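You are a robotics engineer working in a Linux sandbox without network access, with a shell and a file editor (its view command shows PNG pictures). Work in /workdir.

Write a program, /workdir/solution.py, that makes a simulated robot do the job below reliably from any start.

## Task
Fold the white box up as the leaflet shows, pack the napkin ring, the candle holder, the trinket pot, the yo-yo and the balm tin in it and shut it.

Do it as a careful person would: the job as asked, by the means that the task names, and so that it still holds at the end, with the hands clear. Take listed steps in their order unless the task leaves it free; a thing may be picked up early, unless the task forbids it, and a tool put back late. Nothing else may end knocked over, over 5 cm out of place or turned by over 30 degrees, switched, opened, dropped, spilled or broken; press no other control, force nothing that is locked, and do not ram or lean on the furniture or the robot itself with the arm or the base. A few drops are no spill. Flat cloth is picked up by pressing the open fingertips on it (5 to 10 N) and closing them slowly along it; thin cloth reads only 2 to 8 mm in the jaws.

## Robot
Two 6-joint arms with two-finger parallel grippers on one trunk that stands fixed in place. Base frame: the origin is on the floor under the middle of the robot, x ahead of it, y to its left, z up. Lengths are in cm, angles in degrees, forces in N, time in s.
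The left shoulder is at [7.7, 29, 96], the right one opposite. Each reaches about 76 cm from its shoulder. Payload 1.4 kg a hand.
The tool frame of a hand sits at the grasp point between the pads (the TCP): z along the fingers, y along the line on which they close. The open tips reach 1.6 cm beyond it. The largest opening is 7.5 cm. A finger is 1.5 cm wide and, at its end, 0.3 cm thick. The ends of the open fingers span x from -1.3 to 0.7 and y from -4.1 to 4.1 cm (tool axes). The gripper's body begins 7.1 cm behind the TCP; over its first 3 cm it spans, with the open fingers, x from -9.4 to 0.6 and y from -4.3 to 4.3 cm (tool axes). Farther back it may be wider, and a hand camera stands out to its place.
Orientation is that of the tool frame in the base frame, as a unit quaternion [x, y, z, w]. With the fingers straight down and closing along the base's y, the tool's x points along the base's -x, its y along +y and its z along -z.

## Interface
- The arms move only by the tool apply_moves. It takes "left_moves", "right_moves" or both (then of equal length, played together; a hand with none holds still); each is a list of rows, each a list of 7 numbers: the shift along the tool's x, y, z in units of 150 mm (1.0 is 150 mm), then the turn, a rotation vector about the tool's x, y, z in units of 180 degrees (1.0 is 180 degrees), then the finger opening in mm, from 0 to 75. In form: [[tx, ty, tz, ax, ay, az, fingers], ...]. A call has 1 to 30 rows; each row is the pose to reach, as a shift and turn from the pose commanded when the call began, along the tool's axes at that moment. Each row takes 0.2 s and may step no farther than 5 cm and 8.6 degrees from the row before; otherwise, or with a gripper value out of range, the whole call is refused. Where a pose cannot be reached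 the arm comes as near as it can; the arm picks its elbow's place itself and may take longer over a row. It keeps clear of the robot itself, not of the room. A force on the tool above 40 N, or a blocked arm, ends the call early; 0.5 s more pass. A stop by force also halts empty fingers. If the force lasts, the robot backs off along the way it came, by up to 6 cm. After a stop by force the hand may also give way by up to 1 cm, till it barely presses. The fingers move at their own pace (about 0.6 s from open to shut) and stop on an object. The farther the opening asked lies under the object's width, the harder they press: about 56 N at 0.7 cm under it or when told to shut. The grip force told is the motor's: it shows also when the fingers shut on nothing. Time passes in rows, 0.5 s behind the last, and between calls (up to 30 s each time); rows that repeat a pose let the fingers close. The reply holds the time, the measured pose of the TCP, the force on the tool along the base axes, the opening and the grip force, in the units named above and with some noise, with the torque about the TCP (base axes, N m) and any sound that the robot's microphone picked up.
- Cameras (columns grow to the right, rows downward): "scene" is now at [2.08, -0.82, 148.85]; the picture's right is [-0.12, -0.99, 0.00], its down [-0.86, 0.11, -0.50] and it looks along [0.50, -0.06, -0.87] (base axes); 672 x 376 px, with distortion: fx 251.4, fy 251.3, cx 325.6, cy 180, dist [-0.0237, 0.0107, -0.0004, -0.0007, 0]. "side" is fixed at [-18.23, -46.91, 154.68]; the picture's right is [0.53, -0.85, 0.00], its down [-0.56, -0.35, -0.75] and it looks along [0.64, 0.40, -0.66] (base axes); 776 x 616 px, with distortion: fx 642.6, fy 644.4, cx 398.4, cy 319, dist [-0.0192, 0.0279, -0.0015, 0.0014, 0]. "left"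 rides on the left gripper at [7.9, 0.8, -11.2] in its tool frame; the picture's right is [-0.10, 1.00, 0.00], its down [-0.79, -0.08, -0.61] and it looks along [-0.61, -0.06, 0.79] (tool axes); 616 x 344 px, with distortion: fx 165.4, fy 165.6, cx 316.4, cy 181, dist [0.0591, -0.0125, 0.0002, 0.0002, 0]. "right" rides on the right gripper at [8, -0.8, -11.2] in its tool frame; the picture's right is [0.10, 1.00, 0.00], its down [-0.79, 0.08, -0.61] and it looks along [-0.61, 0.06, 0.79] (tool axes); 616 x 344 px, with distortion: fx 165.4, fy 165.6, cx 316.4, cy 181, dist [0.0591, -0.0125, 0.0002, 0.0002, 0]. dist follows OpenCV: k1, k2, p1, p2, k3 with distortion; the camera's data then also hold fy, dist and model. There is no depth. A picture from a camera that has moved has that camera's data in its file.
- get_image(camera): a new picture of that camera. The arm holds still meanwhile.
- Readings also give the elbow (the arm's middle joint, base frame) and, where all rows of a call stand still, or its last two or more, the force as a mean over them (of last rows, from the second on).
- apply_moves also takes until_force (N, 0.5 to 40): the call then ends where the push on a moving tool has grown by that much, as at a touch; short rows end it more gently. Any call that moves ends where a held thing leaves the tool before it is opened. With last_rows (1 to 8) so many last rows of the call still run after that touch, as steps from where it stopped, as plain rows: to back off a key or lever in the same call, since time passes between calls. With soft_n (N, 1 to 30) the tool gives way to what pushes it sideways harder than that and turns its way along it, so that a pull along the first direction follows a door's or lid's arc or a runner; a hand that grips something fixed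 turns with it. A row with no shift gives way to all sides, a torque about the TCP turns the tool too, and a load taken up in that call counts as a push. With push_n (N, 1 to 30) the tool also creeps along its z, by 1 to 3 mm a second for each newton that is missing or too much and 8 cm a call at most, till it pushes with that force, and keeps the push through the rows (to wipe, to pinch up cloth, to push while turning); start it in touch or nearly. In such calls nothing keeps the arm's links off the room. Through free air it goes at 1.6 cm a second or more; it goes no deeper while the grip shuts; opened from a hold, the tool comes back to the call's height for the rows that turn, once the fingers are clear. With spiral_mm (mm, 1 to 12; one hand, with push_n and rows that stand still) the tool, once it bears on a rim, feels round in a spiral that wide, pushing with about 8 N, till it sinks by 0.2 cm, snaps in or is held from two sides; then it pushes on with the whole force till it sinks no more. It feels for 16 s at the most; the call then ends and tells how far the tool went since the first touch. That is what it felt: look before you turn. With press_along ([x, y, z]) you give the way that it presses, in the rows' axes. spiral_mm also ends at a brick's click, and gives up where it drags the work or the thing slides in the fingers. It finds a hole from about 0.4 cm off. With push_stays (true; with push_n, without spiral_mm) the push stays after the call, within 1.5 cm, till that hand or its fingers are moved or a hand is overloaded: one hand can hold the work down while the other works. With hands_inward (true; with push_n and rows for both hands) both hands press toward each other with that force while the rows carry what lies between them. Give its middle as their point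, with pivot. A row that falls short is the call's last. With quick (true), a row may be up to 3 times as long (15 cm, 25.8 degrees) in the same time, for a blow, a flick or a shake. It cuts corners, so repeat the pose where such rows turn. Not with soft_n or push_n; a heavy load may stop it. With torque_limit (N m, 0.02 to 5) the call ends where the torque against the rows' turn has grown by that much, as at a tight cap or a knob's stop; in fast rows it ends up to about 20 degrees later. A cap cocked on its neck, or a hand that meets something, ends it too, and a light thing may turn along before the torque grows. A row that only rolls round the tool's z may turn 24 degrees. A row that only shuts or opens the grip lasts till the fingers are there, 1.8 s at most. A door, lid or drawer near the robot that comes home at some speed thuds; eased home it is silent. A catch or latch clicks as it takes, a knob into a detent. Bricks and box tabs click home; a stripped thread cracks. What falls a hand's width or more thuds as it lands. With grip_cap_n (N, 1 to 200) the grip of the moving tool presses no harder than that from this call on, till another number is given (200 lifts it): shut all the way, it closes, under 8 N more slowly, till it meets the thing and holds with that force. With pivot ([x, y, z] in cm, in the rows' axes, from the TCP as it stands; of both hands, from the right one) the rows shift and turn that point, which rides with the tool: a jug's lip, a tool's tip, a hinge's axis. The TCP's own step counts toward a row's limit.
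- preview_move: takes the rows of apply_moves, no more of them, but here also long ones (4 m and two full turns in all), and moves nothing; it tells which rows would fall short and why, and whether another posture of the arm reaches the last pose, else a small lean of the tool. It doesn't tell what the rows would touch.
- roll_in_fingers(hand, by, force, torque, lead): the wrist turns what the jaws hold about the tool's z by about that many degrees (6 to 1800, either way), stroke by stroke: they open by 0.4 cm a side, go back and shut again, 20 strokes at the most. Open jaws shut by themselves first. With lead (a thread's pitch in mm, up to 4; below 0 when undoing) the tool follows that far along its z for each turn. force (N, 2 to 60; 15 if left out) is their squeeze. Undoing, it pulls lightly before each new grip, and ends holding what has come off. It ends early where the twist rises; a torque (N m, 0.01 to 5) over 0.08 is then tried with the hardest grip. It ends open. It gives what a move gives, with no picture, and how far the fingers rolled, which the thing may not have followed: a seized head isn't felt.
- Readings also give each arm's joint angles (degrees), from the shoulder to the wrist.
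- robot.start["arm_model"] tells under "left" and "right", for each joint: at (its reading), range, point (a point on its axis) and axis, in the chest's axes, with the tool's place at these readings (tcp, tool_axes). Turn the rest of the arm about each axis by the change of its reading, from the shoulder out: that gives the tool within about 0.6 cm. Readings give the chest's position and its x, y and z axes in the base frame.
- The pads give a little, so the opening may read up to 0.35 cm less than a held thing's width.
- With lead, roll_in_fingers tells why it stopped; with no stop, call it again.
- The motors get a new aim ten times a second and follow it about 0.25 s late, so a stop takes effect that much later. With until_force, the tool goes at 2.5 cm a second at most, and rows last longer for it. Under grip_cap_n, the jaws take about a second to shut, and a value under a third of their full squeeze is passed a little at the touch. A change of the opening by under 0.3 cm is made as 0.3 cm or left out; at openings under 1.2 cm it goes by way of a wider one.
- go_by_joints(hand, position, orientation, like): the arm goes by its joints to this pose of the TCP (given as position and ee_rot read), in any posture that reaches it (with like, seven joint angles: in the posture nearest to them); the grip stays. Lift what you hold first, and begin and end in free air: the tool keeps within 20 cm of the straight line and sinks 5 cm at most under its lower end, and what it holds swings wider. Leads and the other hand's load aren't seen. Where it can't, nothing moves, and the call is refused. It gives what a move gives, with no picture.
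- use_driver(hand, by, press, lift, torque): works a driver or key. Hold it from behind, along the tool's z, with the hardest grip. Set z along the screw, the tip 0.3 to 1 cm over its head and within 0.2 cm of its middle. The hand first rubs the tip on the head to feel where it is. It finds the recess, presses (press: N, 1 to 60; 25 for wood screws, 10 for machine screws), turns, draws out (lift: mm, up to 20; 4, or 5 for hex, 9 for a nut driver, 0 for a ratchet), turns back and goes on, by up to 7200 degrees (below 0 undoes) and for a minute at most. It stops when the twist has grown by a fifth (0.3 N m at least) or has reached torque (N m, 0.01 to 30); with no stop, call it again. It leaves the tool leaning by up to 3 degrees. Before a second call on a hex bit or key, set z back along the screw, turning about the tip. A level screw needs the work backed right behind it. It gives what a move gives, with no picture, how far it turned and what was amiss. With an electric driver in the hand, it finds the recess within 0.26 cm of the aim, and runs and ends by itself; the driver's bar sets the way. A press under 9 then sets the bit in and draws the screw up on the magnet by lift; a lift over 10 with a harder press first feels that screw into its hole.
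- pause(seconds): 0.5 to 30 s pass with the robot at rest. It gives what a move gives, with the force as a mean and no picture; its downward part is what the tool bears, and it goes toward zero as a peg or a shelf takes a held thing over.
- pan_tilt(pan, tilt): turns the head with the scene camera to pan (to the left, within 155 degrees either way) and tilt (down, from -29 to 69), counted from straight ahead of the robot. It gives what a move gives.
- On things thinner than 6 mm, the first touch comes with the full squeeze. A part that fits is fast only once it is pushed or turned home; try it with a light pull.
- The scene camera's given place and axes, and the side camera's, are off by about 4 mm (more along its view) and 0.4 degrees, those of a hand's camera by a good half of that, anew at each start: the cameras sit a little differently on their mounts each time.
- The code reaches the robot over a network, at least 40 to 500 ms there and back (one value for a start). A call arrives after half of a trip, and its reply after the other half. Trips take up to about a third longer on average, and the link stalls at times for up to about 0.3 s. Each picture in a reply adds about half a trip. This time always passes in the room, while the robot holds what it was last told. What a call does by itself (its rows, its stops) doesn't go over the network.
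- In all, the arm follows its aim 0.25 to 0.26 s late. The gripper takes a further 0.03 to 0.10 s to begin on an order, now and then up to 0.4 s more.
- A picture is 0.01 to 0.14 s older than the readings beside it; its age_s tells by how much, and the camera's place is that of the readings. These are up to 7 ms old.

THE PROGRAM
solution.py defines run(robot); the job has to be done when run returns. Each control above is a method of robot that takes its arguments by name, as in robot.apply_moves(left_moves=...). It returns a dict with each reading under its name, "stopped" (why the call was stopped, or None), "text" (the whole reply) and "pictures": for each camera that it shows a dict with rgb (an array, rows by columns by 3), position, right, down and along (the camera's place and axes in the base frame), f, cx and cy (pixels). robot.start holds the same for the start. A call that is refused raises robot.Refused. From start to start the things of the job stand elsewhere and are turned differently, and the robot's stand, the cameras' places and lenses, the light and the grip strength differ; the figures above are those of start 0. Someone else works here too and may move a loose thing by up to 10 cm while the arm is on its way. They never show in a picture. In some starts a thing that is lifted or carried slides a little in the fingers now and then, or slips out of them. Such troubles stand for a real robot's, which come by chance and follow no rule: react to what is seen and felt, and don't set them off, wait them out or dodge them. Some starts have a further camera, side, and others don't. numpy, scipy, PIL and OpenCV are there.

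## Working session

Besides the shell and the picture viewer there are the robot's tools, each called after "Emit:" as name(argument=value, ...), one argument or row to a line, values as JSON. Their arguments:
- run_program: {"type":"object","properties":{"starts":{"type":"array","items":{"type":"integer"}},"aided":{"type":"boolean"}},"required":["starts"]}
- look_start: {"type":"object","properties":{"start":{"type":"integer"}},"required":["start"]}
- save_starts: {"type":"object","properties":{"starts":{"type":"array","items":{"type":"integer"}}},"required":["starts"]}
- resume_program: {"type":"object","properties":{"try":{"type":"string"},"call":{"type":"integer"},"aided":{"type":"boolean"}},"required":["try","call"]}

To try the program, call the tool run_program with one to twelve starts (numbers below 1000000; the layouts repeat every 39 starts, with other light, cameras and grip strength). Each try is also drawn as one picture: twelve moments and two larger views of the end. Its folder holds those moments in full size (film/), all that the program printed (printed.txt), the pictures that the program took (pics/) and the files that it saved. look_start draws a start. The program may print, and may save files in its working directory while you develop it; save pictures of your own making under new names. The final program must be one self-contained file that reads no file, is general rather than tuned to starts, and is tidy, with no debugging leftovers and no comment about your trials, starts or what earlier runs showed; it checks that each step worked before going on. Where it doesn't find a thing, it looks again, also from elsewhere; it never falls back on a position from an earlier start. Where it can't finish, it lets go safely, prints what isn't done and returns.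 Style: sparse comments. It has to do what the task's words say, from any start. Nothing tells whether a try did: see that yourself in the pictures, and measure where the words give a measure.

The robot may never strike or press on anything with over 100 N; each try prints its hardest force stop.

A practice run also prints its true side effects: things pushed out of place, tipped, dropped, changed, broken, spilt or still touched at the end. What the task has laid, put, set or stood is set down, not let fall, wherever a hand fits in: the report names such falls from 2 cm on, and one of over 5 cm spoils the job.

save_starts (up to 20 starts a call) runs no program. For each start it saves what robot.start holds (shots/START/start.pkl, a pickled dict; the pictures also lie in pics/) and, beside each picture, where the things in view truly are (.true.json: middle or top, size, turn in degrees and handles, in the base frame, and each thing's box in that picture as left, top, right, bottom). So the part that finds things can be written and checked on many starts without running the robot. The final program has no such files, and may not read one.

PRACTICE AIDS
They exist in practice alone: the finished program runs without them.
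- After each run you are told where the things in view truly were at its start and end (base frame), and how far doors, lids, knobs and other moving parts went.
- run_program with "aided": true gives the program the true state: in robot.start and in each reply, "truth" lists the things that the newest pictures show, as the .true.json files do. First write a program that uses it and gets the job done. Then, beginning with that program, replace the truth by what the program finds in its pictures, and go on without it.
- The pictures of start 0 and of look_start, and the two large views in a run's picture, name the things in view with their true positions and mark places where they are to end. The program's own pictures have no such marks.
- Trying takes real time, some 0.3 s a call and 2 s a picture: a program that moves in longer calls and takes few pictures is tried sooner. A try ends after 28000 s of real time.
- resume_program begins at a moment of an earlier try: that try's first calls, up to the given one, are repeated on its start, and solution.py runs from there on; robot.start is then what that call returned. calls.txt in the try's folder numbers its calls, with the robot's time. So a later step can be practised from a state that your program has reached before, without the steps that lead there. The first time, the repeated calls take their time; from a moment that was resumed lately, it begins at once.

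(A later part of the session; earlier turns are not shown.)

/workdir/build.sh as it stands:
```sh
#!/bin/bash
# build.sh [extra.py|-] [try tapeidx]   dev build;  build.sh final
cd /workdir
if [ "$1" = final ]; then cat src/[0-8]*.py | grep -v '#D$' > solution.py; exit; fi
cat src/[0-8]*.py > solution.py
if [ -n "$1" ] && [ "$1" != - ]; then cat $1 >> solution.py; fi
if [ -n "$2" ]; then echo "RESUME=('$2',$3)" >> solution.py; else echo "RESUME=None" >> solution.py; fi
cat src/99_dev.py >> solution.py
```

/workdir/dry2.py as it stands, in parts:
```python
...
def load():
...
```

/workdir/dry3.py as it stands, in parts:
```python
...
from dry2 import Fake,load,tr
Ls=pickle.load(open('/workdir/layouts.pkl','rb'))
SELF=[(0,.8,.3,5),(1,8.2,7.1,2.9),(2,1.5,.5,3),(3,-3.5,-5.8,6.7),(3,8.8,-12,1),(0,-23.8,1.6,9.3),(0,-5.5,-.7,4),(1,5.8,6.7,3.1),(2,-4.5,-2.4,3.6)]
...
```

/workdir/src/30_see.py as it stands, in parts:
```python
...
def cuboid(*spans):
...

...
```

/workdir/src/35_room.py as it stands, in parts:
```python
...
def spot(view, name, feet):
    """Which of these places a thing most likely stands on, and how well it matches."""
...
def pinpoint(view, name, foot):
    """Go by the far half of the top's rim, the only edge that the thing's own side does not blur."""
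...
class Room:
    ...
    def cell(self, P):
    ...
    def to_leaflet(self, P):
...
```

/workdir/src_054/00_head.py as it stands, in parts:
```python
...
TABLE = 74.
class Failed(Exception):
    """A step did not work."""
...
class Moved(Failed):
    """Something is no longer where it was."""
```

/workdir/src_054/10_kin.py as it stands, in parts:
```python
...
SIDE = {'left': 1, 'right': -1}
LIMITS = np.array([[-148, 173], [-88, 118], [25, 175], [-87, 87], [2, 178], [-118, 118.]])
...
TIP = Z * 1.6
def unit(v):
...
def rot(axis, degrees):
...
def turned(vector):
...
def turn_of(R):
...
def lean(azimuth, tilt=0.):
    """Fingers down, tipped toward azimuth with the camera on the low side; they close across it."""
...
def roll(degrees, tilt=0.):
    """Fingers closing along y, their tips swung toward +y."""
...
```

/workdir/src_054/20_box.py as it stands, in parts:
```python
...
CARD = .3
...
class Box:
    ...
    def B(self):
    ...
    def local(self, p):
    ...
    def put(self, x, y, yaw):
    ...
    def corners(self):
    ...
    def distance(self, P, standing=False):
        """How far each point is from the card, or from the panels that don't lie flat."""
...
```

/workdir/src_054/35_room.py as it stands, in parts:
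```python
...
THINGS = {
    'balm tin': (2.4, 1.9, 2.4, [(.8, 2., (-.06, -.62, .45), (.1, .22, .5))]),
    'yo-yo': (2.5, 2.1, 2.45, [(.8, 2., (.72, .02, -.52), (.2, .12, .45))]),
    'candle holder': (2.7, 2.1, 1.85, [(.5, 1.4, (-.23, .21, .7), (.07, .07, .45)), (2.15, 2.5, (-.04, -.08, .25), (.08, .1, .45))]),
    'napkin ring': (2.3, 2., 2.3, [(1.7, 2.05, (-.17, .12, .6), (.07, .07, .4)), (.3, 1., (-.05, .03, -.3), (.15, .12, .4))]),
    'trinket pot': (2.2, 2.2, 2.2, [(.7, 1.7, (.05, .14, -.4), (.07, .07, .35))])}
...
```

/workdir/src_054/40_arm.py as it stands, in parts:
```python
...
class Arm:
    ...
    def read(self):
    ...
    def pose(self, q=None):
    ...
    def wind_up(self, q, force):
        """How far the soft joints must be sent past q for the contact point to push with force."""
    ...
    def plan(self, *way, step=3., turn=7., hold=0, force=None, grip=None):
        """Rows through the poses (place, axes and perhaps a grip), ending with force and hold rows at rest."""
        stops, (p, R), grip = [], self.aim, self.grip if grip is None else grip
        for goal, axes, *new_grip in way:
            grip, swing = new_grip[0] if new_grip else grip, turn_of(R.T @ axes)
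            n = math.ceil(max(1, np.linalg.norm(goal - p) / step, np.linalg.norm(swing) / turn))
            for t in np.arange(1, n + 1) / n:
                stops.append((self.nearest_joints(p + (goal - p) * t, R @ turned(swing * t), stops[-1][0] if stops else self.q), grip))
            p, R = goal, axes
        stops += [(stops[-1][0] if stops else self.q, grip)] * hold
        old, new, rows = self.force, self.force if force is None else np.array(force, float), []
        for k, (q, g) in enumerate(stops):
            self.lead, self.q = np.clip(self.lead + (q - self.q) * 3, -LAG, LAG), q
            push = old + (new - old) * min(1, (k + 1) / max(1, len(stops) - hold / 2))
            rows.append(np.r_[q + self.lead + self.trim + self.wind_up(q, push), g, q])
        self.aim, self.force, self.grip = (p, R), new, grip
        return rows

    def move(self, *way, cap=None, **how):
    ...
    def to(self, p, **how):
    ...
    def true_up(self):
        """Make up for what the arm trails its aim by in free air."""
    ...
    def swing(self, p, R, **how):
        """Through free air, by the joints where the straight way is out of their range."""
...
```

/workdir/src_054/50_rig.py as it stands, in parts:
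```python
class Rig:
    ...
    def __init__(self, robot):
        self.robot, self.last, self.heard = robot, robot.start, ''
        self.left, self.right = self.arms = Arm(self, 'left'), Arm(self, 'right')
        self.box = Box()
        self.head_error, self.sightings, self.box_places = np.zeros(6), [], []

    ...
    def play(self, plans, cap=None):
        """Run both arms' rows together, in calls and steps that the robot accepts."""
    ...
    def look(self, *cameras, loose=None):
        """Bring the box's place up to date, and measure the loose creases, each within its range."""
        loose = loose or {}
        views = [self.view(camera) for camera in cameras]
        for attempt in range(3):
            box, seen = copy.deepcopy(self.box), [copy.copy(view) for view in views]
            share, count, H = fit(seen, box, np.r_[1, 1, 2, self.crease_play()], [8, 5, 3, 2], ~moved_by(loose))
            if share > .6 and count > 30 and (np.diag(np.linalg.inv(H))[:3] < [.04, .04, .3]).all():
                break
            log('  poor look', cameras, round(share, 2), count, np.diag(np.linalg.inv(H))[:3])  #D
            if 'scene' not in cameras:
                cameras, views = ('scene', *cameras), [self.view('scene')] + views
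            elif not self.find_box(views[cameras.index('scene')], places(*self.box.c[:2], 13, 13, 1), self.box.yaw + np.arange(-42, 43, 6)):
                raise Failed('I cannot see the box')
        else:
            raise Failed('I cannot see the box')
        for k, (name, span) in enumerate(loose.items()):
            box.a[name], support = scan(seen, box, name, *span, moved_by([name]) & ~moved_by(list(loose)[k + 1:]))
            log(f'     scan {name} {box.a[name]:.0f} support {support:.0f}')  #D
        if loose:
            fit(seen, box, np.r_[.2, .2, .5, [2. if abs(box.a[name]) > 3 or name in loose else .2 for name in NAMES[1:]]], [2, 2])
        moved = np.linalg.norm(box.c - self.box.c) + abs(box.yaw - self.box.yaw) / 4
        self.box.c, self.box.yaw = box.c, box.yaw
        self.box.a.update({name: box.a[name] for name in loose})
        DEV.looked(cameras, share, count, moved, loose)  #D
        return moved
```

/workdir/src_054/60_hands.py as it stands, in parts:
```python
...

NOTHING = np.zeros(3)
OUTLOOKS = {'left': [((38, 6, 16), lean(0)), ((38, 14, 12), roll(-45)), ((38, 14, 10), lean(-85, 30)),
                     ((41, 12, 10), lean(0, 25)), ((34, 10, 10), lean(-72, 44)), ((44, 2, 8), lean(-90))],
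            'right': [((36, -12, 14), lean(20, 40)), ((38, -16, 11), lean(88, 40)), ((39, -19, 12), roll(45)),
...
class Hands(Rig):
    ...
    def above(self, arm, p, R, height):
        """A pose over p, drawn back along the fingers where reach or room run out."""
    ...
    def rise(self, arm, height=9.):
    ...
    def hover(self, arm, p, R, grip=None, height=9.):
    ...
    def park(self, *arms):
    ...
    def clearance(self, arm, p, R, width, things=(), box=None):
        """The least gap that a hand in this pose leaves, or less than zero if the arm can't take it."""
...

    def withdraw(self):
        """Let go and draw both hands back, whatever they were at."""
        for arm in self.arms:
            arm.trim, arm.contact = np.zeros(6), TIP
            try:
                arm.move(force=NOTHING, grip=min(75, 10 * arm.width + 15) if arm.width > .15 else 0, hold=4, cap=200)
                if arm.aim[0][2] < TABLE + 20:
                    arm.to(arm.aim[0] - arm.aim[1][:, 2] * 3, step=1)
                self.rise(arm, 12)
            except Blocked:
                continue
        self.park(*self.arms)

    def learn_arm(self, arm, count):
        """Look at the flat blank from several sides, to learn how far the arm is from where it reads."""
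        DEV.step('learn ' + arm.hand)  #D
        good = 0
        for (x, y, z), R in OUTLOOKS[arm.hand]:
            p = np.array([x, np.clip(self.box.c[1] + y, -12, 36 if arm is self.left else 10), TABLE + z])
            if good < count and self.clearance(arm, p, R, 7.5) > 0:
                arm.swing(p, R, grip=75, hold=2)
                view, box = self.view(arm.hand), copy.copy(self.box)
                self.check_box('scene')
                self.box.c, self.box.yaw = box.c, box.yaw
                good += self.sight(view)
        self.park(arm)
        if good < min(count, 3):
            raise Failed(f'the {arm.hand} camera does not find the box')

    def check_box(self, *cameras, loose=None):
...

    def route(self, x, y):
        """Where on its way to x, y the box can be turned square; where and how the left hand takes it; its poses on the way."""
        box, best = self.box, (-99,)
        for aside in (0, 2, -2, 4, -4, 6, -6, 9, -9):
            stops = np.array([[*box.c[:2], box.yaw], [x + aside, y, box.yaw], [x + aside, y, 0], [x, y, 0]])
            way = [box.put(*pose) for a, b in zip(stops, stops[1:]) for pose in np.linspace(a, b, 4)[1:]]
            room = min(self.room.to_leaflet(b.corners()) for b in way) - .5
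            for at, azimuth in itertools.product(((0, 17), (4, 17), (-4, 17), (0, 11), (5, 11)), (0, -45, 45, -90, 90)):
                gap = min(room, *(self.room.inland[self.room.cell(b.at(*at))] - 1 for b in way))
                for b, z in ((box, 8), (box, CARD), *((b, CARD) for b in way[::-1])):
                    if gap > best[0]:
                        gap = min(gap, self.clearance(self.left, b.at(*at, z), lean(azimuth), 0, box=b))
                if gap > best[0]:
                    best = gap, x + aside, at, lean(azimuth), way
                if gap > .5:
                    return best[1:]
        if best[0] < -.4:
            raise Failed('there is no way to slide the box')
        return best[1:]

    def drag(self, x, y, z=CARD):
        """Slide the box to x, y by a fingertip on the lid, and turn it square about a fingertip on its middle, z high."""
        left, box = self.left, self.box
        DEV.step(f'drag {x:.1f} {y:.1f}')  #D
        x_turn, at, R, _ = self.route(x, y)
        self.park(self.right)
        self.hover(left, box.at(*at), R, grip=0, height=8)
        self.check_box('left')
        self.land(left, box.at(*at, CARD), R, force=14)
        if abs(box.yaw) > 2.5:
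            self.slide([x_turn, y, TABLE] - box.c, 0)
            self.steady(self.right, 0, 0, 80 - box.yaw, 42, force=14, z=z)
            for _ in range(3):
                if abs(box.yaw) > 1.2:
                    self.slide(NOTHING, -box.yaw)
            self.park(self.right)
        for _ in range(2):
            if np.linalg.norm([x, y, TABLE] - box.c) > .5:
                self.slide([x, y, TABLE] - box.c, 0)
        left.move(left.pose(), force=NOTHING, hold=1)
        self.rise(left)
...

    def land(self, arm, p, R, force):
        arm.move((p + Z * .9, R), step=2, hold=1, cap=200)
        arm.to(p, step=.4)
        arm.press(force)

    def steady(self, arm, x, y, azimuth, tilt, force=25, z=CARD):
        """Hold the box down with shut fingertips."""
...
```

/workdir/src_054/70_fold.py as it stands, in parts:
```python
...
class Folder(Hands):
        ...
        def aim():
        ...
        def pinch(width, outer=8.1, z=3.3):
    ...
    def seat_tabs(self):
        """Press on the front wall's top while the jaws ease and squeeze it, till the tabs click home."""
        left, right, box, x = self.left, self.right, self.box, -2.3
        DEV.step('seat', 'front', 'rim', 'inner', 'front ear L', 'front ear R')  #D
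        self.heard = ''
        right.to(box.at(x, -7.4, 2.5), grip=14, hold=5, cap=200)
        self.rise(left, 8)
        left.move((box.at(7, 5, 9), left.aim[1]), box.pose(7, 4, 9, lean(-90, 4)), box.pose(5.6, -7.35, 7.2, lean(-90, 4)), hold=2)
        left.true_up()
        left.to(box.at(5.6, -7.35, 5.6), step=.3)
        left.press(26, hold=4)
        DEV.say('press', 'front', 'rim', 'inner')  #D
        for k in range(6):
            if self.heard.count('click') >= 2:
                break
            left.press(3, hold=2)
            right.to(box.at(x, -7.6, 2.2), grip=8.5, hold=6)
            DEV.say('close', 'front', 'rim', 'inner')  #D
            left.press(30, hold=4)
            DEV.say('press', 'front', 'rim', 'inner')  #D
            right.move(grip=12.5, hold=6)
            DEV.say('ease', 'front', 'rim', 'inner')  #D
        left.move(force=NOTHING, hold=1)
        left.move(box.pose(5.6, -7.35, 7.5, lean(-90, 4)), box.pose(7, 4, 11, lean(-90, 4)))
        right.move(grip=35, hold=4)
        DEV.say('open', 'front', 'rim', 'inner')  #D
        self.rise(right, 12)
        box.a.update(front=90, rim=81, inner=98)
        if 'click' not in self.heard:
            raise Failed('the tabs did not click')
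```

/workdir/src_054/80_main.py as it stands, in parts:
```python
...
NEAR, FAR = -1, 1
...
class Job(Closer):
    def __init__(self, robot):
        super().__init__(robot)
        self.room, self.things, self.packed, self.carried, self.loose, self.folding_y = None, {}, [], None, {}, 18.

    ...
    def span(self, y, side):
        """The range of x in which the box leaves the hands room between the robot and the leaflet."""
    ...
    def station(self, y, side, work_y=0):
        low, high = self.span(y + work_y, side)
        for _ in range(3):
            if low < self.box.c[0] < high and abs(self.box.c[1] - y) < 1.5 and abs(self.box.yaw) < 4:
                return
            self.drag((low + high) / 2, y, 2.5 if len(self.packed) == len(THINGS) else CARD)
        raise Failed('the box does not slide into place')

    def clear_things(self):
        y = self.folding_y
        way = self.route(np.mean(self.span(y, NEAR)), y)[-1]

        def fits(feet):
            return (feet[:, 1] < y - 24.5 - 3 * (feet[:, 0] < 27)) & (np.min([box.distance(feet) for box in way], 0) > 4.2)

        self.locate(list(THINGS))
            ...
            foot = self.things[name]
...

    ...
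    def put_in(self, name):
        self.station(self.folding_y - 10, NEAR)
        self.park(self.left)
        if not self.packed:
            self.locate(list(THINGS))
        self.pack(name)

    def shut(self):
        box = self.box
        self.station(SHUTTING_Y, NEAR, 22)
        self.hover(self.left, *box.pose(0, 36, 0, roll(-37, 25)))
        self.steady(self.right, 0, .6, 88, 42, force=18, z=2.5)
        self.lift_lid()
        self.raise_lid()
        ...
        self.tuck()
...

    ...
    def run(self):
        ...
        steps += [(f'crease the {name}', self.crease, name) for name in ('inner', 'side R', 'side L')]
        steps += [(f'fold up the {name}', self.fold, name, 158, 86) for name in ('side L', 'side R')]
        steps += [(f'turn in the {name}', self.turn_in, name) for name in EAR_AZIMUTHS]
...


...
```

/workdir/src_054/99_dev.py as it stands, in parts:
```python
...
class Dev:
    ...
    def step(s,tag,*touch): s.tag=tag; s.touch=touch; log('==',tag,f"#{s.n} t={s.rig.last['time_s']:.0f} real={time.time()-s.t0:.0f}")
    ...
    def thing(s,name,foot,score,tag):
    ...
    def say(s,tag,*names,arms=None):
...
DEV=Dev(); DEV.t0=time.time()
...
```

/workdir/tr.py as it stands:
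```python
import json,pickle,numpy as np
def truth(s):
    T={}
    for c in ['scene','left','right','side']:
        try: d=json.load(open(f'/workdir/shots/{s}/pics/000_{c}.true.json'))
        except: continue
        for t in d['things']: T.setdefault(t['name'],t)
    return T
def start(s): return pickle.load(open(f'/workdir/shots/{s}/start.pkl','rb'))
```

```bash
cd /workdir; cat > src/74_pack.py <<'E'
# ---------------------------------------------------------------- packing

# the four corners of the box and its middle, with the tilt at which the tapered fingers clear the walls there
BERTHS = [(1, 1, 33), (-1, 1, 33), (1, -1, 21), (-1, -1, 21), (0, 0, 27)]
TILTS = {name: tilt for name, (_, _, tilt) in zip(THINGS, BERTHS)}


def bearing(arm, p):
    return np.degrees(np.arctan2(p[1] - 30 * SIDE[arm.hand], p[0] - 6))


class Packer(Folder):
    def locate(self, names):
        """Find things from the head, and from the right hand where that fails."""
        self.park(*self.arms)
        feet = self.room.feet[self.box.distance(self.room.feet) > 1.5]
        for outlook in (None, ((34, -12, 20), lean(20, 0)), ((40, 2, 20), lean(30, 20)), ((50, -14, 18), lean(15, 30))):
            if names and outlook:
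                self.right.swing(np.add(outlook[0], Z * TABLE), outlook[1], grip=75, hold=2)
            if names:
                view = self.view('right' if outlook else 'scene')
                names = [name for name in names if not self.see(view, name, feet)]
        if names:
            raise Failed('I cannot find the ' + ' and the '.join(names))

    def see(self, view, name, feet):
        foot, score = spot(view, name, feet)
        if score > .42:
            self.things[name] = foot = pinpoint(view, name, foot)
        DEV.thing(name, foot, score, view.told[0])  #D
        return score > .42

    def look_inside(self, name):
        """Note where in the box a thing lies, if it does."""
        self.hover(self.right, *self.box.pose(0, 0, 0, lean(90, 29)), grip=75, height=11)
        self.look('right')
        feet = self.box.c + cuboid(np.arange(-5.4, 5.5, .3), np.arange(-5.4, 5.5, .3), [CARD]) @ self.box.B.T
        for other in (name, *self.packed):
            foot, score = spot(self.views[-1], other, feet)
            if score > .3:
                self.packed[other] = self.box.local(foot)
            DEV.thing(other, foot, score, 'inside')  #D
        return name in self.packed

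    def grip_pose(self, name, foot, azimuth, tilt):
        return foot + Z * (THINGS[name][1] - 1), lean(azimuth, tilt)

    def best_grip(self, name, foot, arms, tilts, turns=range(-135, 136, 15)):
        """The easiest way for the open fingers to stand around a thing at foot: arm, azimuth and tilt."""
        others, width = [n for n in self.things if n != name], min(7.5, 2 * THINGS[name][0] + 1.5)
        ways = [(abs(tilt - 25) / 12 + abs(turn) / 60 + 2 * (arm is self.left), arm, bearing(arm, foot) + turn, tilt)
                for arm in arms for tilt in tilts for turn in turns]
        best = .15, None
        for _, arm, azimuth, tilt in sorted(ways, key=lambda way: way[0]):
            p, R = self.grip_pose(name, foot, azimuth, tilt)
            gap = self.clearance(arm, p, R, width, others)
            if gap > best[0] and self.clearance(arm, *self.above(arm, p, R, 9), 7.5) > .3:
                best = gap, (arm, azimuth, tilt)
                if gap > .7:
                    break
        return best[1]

    def holds(self, arm, name):
        return abs(arm.width - 2 * THINGS[name][0] + .1) < .5

    def pick(self, name, arm, azimuth, tilt):
        DEV.step(f'pick {name} {arm.hand} {azimuth:.0f} {tilt}')  #D
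        was, width = self.things.pop(name), min(75, 20 * THINGS[name][0] + 15)
        self.hover(arm, *self.grip_pose(name, was, azimuth, tilt), grip=75)
        near = was + cuboid(np.arange(-13, 13, .4), np.arange(-13, 13, .4), [0.])
        if not self.see(self.view(arm.hand), name, near[self.box.distance(near) > 1.5]):
            raise Moved(f'the {name} is not where it was')
        if np.linalg.norm(self.things[name] - was) > 1.8:
            raise Moved(f'the {name} has moved')
        p, R = self.grip_pose(name, self.things.pop(name), azimuth, tilt)
        arm.move((p + Z * 2.3, R), grip=width, step=2, hold=2, cap=15)
        arm.true_up()
        arm.to(p, step=.8, hold=1)
        arm.move(grip=0, hold=7)
        DEV.say('gripped', arms=[arm])  #D
        if not self.holds(arm, name):
            raise Moved(f'the {name} is not in the fingers')
        self.carried = arm, p, R

    def carry(self, arm, name, foot, azimuth, tilt):
        """Bring the held thing to foot, low but for where walls are in the way; set it down and open the jaws a little."""
        p, R = self.grip_pose(name, foot, azimuth, tilt)
        low = TABLE + THINGS[name][1] - 1
        start, held = self.above(arm, *arm.aim, low - TABLE + 3.2)
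        shares = np.linspace(0, 1, 41)
        line = start + (p - start) * [1, 1, 0] * shares[:, None]
        walled = np.flatnonzero(self.box.distance(line, standing=True) < 6.5)
        k = max(0, walled[0] - 1) if len(walled) else 20
        half, over = held @ turned(turn_of(held.T @ R) * shares[k]), self.above(arm, p, R, low - TABLE + (6.6 if len(walled) else 3.2))
        for way in ([(start, held), (line[k], half)], [(np.r_[line[k, :2], over[0][2]], half), over], [(p + Z * 1.1, R)]):
            arm.move(*way, step=2, turn=5, hold=2)
            DEV.say('carry', arms=[arm])  #D
            if not self.holds(arm, name):
                self.carried = None
                raise Moved(f'the {name} has slipped out')
            arm.true_up()
        self.carried = None
        arm.to(p, step=.4, hold=2)
        DEV.thing(name, foot, 0, 'down')  #D
        arm.move(grip=20 * THINGS[name][0] + 5, hold=4)

    def shift(self, name, fits):
        """Move a thing to the nearest bare place that fits and where the right hand can take it again."""
        way = self.best_grip(name, self.things[name], self.arms, (22, 10, 0, 32, 40, 47, -15, -30))
        if way is None:
            raise Failed(f'I cannot reach the {name}')
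        arm, _, tilt = way
        feet = self.room.feet[(self.room.inland[self.room.cell(self.room.feet)] > 4) & (self.room.feet[:, 0] > 28)][::3]
        apart = np.min([np.linalg.norm(feet - p, axis=1) for n, p in self.things.items() if n != name] + [np.full(len(feet), 9)], 0)
        cost = np.linalg.norm(feet - self.things[name], axis=1) + 5 * (9 - apart)
        good = (apart > 6) & fits(feet) & (np.linalg.norm(feet[:, :2] - [6, -30], axis=1) < 54)
        for foot in feet[good][np.argsort(cost[good])][:120:3]:
            down = self.best_grip(name, foot, [arm], [tilt], range(-90, 91, 30))
            if down and self.best_grip(name, foot, [self.right], [TILTS[name]], range(-90, 91, 30)):
                break
        else:
            raise Failed(f'there is no room for the {name}')
        self.park(*(other for other in self.arms if other is not arm))
        self.pick(name, *way)
        DEV.step(f'shift {name} to {foot[:2]}')  #D
        self.carry(arm, name, foot, down[1], tilt)
        self.things[name] = foot
        arm.move(grip=min(75, 20 * THINGS[name][0] + 15), hold=1)
        self.rise(arm)

    def berth(self, radius):
        """The first free place in the box, or else the top of what lies there: where to set a thing down, side and tilt."""
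        options = []
        for sx, sy, tilt in BERTHS:
            at = np.array([(4.8 - radius) * sx, {-1: radius - 6.3, 0: .6, 1: 7 - radius}[sy], CARD])
            overlap = max((THINGS[n][0] + radius - np.linalg.norm(p - at) for n, p in self.packed.items()), default=0)
            options.append((at, sx, tilt, 0) if overlap < .6 else (at + Z * 2.2, 0, tilt, 9 - overlap))
        return min(options, key=lambda option: option[3])[:3]

    def pack(self, name):
        """The fingers don't fit into a corner, so a thing is set down short of it and pushed there."""
        arm, box, radius = self.right, self.box, THINGS[name][0]
        at, sx, tilt = self.berth(radius)
        if not self.best_grip(name, self.things[name], [arm], [tilt]):
            self.shift(name, lambda feet: box.distance(feet) > 8)
        way = self.best_grip(name, self.things[name], [arm], [tilt, TILTS[name]])
        if way is None:
            raise Failed(f'I cannot reach the {name}')
        self.pick(name, *way)
        DEV.step('pack ' + name)  #D
        self.carry(arm, name, box.at(*at), box.yaw + 90, way[2])
        if sx:
            R = box.B @ rot(Y, -19 * sx) @ lean(90, way[2])
            p = box.at(sx * (6.4 - 2 * radius), at[1], 1.2) - R[:, 1] * sx * (radius + .25)
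            arm.move((p, R), step=.3, turn=3, hold=2)
            arm.move((p - box.B @ X * .25 * sx + Z * .3, R), self.above(arm, p - box.B @ X * sx * 2, R, 7), step=1)
        if not self.look_inside(name):
            raise Moved(f'the {name} is not in the box')


E
python - <<'E'
def sub(f,a,b,n=1):
    s=open('src/'+f).read(); assert s.count(a)==1,(f,a,s.count(a)); open('src/'+f,'w').write(s.replace(a,b))
sub('50_rig.py',"        self.box.c, self.box.yaw = box.c, box.yaw\n        self.box.a.update(","        self.box.c, self.box.yaw, self.views = box.c, box.yaw, seen\n        self.box.a.update(")
sub('50_rig.py',"self.head_error, self.sightings, self.box_places = np.zeros(6), [], []","self.head_error, self.sightings, self.box_places, self.views = np.zeros(6), [], [], []")
sub('40_arm.py',"rows.append(np.r_[q + self.lead + self.trim + self.wind_up(q, push), g, q])","rows.append(np.r_[np.clip(q + self.lead + self.trim + self.wind_up(q, push), *(LIMITS + [-.8, .8]).T), g, q])")
s=open('src/60_hands.py').read()
a=s.index('    def withdraw('); b=s.index('    def learn_arm(')
s=s[:a]+'''    def withdraw(self):
        """Let go and draw both hands back, whatever they were at."""
        for arm in self.arms:
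            arm.trim, arm.contact = np.zeros(6), TIP
            with contextlib.suppress(Blocked):
                arm.move(force=NOTHING, grip=75, hold=6, cap=200)
        for arm in (self.right, self.left, self.right):
            with contextlib.suppress(Blocked):
                if arm.aim[0][2] < TABLE + 11:
                    arm.to(arm.aim[0] - arm.aim[1][:, 2] * 2 + Z, step=1)
                self.park(arm)
        self.park(*self.arms)

'''+s[b:]
a=s.index('    def route('); b=s.index('    def land(')
s=s[:a]+'''    def route(self, x, y):
        """How to slide the box to x, y: where to turn it square and about which corner of the front wall,
        where and how the left hand takes it, and its poses on the way."""
        box, best = self.box, (-99,)
        turn = SQUARE - box.yaw if abs(SQUARE - box.yaw) > 2.5 else 0
        for aside, sx in itertools.product(sorted(range(-14, 15, 2), key=lambda a: abs(a + turn / 4)) if turn else [0], (1, -1)):
            pivot, end = np.array([sx * 6.5, -12.2, 0]), box.put(x + aside, y, box.yaw + turn)
            arc = [box.put(*(end.at(*pivot) - rot(Z, yaw) @ pivot)[:2], yaw) for yaw in box.yaw + np.linspace(0, turn, 4)]
            way = [box.put(*(box.c + (arc[0].c - box.c) * t)[:2], box.yaw) for t in (.33, .67)] + arc
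            way += [box.put(x + aside * t, y, end.yaw) for t in (.5, 0)]
            room = min(self.room.to_leaflet(b.corners()) for b in way) - .5
            if turn:
                room = min(room, self.room.inland[self.room.cell(end.at(*pivot))] - 2,
                           *(self.clearance(self.right, end.at(*pivot), lean(70, 35), 0, box=b) for b in arc[::3]))
            for at, azimuth in itertools.product(((0, 17), (4, 17), (-4, 17), (0, 11), (5, 11)), (0, -45, 45, -90, 90)):
                gap = min(room, *(self.room.inland[self.room.cell(b.at(*at))] - 1 for b in way))
                for b, z in ((box, 8), (box, CARD), *((b, CARD) for b in way[::-1])):
                    if gap > best[0]:
                        gap = min(gap, self.clearance(self.left, b.at(*at, z), lean(azimuth), 0, box=b))
                if gap > best[0]:
                    best = gap, arc[0].c, pivot if turn else None, at, lean(azimuth), way
                if gap > .5:
                    return best[1:]
        if best[0] < -.4:
            raise Failed('there is no way to slide the box')
        return best[1:]

    def drag(self, x, y):
        """Slide the box to x, y by a fingertip on the lid, and turn it square about one on the front wall."""
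        left, box = self.left, self.box
        DEV.step(f'drag {x:.1f} {y:.1f}')  #D
        turning_place, pivot, at, R, _ = self.route(x, y)
        self.park(self.right)
        self.hover(left, box.at(*at), R, grip=0, height=8)
        self.check_box('left')
        self.land(left, box.at(*at, CARD), R, force=14)
        if pivot is not None:
            if np.linalg.norm(turning_place - box.c) > 1:
                self.slide(turning_place - box.c)
            self.steady(self.right, *pivot[:2], 70 - box.yaw, 35, force=11)
            for _ in range(3):
                if abs(SQUARE - box.yaw) > 1:
                    self.slide(NOTHING, SQUARE - box.yaw, box.at(*pivot))
            self.park(self.right)
        for _ in range(2):
            if np.linalg.norm([x, y, TABLE] - box.c) > .6:
                self.slide([x, y, TABLE] - box.c)
        left.move(left.pose(), force=NOTHING, hold=1)
        self.rise(left)

    def slide(self, shift, turn=0., pivot=NOTHING):
        """The arm is soft, so it is told the friction that it has to overcome."""
        arm, box, (aim, R), tip = self.left, self.box, self.left.aim, self.left.pose()[0]
        way = [np.r_[(pivot + rot(Z, turn * t) @ (tip - pivot) + shift * t)[:2], aim[2]] for t in np.linspace(0, 1, 7)]
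        rows = []
        for a, b in zip(way, way[1:]):
            rows += arm.plan((b, R), step=1, force=unit(b - a) * 6.5 - Z * 14)
        self.play({arm: rows + arm.plan(hold=3)})
        miss = (way[-1] - arm.pose()[0]) * [1, 1, 0]
        if np.linalg.norm(miss) > .3:
            arm.to(way[-1] + miss * min(1, 1.5 / np.linalg.norm(miss)), step=.5, hold=2)
        DEV.say('slid', arms=[arm])  #D
        arm.move((np.r_[arm.pose()[0][:2], aim[2]], R), force=-Z * 14, hold=1)
        box.c, box.yaw = pivot + rot(Z, turn) @ (box.c - pivot) + shift, box.yaw + turn
        self.look('scene', 'left')

    def tow(self, x, y):
        """Take the box by its locked front wall and slide it to x, y."""
        arm, box, R = self.right, self.box, roll(0, 25)
        DEV.step(f'tow {x:.1f} {y:.1f}', 'front', 'rim', 'inner', 'front ear L', 'front ear R')  #D
        self.park(self.left)
        self.hover(arm, *box.pose(-2.3, -7.55, 3.6, R), grip=35, height=10)
        self.check_box('right')
        arm.move(box.pose(-2.3, -7.55, 6.5, R), step=2, hold=2, cap=200)
        arm.true_up()
        arm.move(box.pose(-2.3, -7.55, 3.6, R), step=1, hold=1)
        arm.move(grip=7, hold=6)
        DEV.say('pinched', 'front', 'rim', 'inner', arms=[arm])  #D
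        for _ in range(3):
            self.look('scene')
            if np.linalg.norm([x, y, TABLE] - box.c) < .5 and abs(box.yaw) < 1.2:
                break
            turn, (p, axes) = rot(Z, -box.yaw), arm.aim
            arm.move((turn @ (p - box.c) + [x, y, TABLE], turn @ axes), step=1, turn=2, hold=2)
            box.c, box.yaw = np.array([x, y, TABLE]), 0.
            DEV.say('towed', 'front', 'rim', 'inner', arms=[arm])  #D
        arm.move(grip=35, hold=4)
        self.rise(arm)

'''+s[b:]
s=s.replace('NOTHING = np.zeros(3)\n','NOTHING = np.zeros(3)\nSQUARE = 1.  # the yaw to begin with: folding turns the blank back a little\n')
open('src/60_hands.py','w').write(s)
sub('70_fold.py','''        self.rise(left, 8)
        left.move((box.at(7, 5, 9), left.aim[1]), box.pose(7, 4, 9, lean(-90, 4)), box.pose(5.6, -7.35, 7.2, lean(-90, 4)), hold=2)
''','''        left.move(force=NOTHING, hold=1)
        left.move(*((box.at(*p), left.aim[1]) for p in ((1.2, 5.3, 5), (4, 7.5, 8.5), (7, 5, 9.5))),
                  box.pose(7, 4, 9.5, R), box.pose(5.6, -7.35, 7.2, R), hold=2)
''')
sub('70_fold.py',"left, right, box, x = self.left, self.right, self.box, -2.3","left, right, box, x, R = self.left, self.right, self.box, -2.3, rot(Y, 4) @ lean(-90, 4)")
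sub('70_fold.py','''        left.move(box.pose(5.6, -7.35, 7.5, lean(-90, 4)), box.pose(7, 4, 11, lean(-90, 4)))
        right.move(grip=35, hold=4)
        DEV.say('open', 'front', 'rim', 'inner')  #D
        self.rise(right, 12)
        box.a.update(front=90, rim=81, inner=98)
        if 'click' not in self.heard:
            raise Failed('the tabs did not click')
''','''        left.move(box.pose(5.6, -7.35, 7.5, R), box.pose(7, 4, 11, R))
        if 'click' not in self.heard:
            raise Failed('the tabs did not click')
        self.locked = True
        box.a.update({name: 90 for name in ('front', 'rim', 'inner', 'side L', 'side R', 'front ear L', 'front ear R')})
        right.move(grip=35, hold=4)
        DEV.say('open', 'front', 'rim', 'inner')  #D
        self.rise(right, 10)
''')
sub('80_main.py',"self.room, self.things, self.packed, self.carried, self.loose, self.folding_y = None, {}, [], None, {}, 18.",
 "self.room, self.folding_y, self.loose, self.locked = None, 18., {}, False\n        self.things, self.packed, self.carried = {}, {}, None")
sub('80_main.py',"self.drag((low + high) / 2, y, 2.5 if len(self.packed) == len(THINGS) else CARD)","(self.tow if self.locked else self.drag)(max(low + .8, high - 2), y)")
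sub('80_main.py',"way = self.route(np.mean(self.span(y, NEAR)), y)[-1]","way = self.route(self.span(y, NEAR)[0] + .8, y)[-1]")
sub('80_main.py','''        self.park(self.left)
        if not self.packed:
            self.locate(list(THINGS))
        self.pack(name)
''','''        self.park(self.left)
        if name not in self.things:
            if self.look_inside(name):
                return
            self.locate([name])
        self.pack(name)
''')
sub('80_main.py','self.fold, name, 158, 86)','self.fold, name, 162, 85)')
E
sed -i "s/^    def see(self,view,name,feet): .*/    def see(self,view,name,feet): self.things[name]=np.r_[l['items'][name],74.] if len(feet)>6000 and name not in f.seen else feet[np.linalg.norm(feet-np.r_[f.was[name]],axis=1).argmin()]; f.seen.add(name); return True\n    f.seen=set(); f.was={}; _pick=G['Packer'].pick\n    def pick(self,name,*a): f.was[name]=self.things[name]; _pick(self,name,*a)\n    G['Packer'].pick=pick\n    def inside(self,name):\n        self.hover(self.right,*self.box.pose(0,0,0,G['lean'](90,29)),grip=75,height=11); sx,sy,_=G['BERTHS'][list(TH).index(name)]; self.packed[name]=np.array([3.9*sx,4.2*sy,.3]); return True\n    G['Packer'].look_inside=inside/" dry3.py
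./build.sh; ONLY= LIMIT=1 python dry3.py 28; for s in 0 5 12 1 2 3; do python dry3.py $s; done
```

```text
  ear back ear L         plat 0.8(l)
  steady left 0 3.7      box 0.7(l back ear L)
  ear front ear L        thing 0.6(r trinket pot)
  ear front ear R        thing 0.9(r balm tin)
  seat                   box 0.7(l back ear L)
  pack balm tin          box 0.3(r side R)
  pack yo-yo             box 0.3(r side L)
  pack candle holder     box 0.5(r side R)
  pack napkin ring       box 0.3(r rim)
  over                   box 0.5(r rim)
  tuck                   box 0.2(r rim)
  press                  box 0.8(l back ear R)
28 dry ok, t= 881 shifts 1 drags 1
0 dry ok, t= 886 shifts 1 drags 1
5 dry ok, t= 923 shifts 3 drags 1
12 dry ok, t= 933 shifts 3 drags 1
1 dry ok, t= 884 shifts 1 drags 1
2 dry ok, t= 919 shifts 3 drags 1
3 dry ok, t= 860 shifts 0 drags 1
```

```bash
cd /workdir; python - <<'E'
def sub(f,a,b,n=1):
    s=open('src/'+f).read(); assert s.count(a)==1,(f,a,s.count(a)); open('src/'+f,'w').write(s.replace(a,b))
sub('80_main.py',"        self.steady(self.right, 0, .6, 88, 42, force=18, z=2.5)\n","        middle = min(self.packed, key=lambda name: np.linalg.norm(self.packed[name]))\n        self.steady(self.right, *self.packed[middle][:2], 88, 42, force=18, z=CARD + THINGS[middle][1])\n")
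import pickle,numpy as np
L=pickle.load(open('layouts.pkl','rb'))
print(' '.join(f"{s}:({l['box'][0]:.0f},{l['box'][1]:.0f},{l['box'][2]:.0f})" for s,l in sorted(L.items())))
E
./build.sh; sed -i 's#os.makedirs(./tmp/dry.,exist_ok=True); os.chdir(./tmp/dry.)#d="/tmp/dry"+os.environ.get("D",""); os.makedirs(d,exist_ok=True); os.chdir(d)#' dry2.py
(D=a ONLY=drag,steady,tow LIMIT=0.5 python dry3.py $(seq 0 19) > /tmp/da.txt 2>&1 &  D=b ONLY=drag,steady,tow LIMIT=0.5 python dry3.py $(seq 20 38) > /tmp/db.txt 2>&1; wait); cat /tmp/da.txt /tmp/db.txt | grep -v 'dry ok.*drags 1$' | cut -c1-170
```

```text
0:(46,22,-25) 1:(35,13,16) 2:(36,27,12) 3:(33,15,20) 4:(44,25,37) 5:(46,24,-16) 6:(47,9,6) 7:(42,28,7) 8:(50,14,1) 9:(40,25,-8) 10:(46,26,13) 11:(40,16,-30) 12:(34,34,33) 13:(39,32,13) 14:(50,19,8) 15:(37,23,3) 16:(39,12,34) 17:(51,19,-11) 18:(43,14,0) 19:(50,16,8) 20:(52,9,19) 21:(36,15,39) 22:(44,18,34) 23:(44,21,-16) 24:(48,15,3) 25:(41,20,10) 26:(48,22,24) 27:(48,20,-29) 28:(40,22,8) 29:(46,20,-1) 30:(41,31,-14) 31:(42,12,7) 32:(36,30,7) 33:(48,29,16) 34:(44,31,-1) 35:(41,26,-33) 36:(40,24,10) 37:(47,14,4) 38:(35,18,-13)
15 learn right ['attempt', 'lay_out', 'clear_things', 'locate', 'see'] KeyError: 'balm tin'
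21 shift candle holder to [28.5 -8.5] ['attempt', 'lay_out', 'clear_things', 'locate', 'see'] KeyError: 'yo-yo'
```

```bash
cd /workdir; sed -i "s/if len(feet)>6000 and name not in f.seen else/if name not in f.was else/" dry3.py
./build.sh
```

```text
(no output)
```

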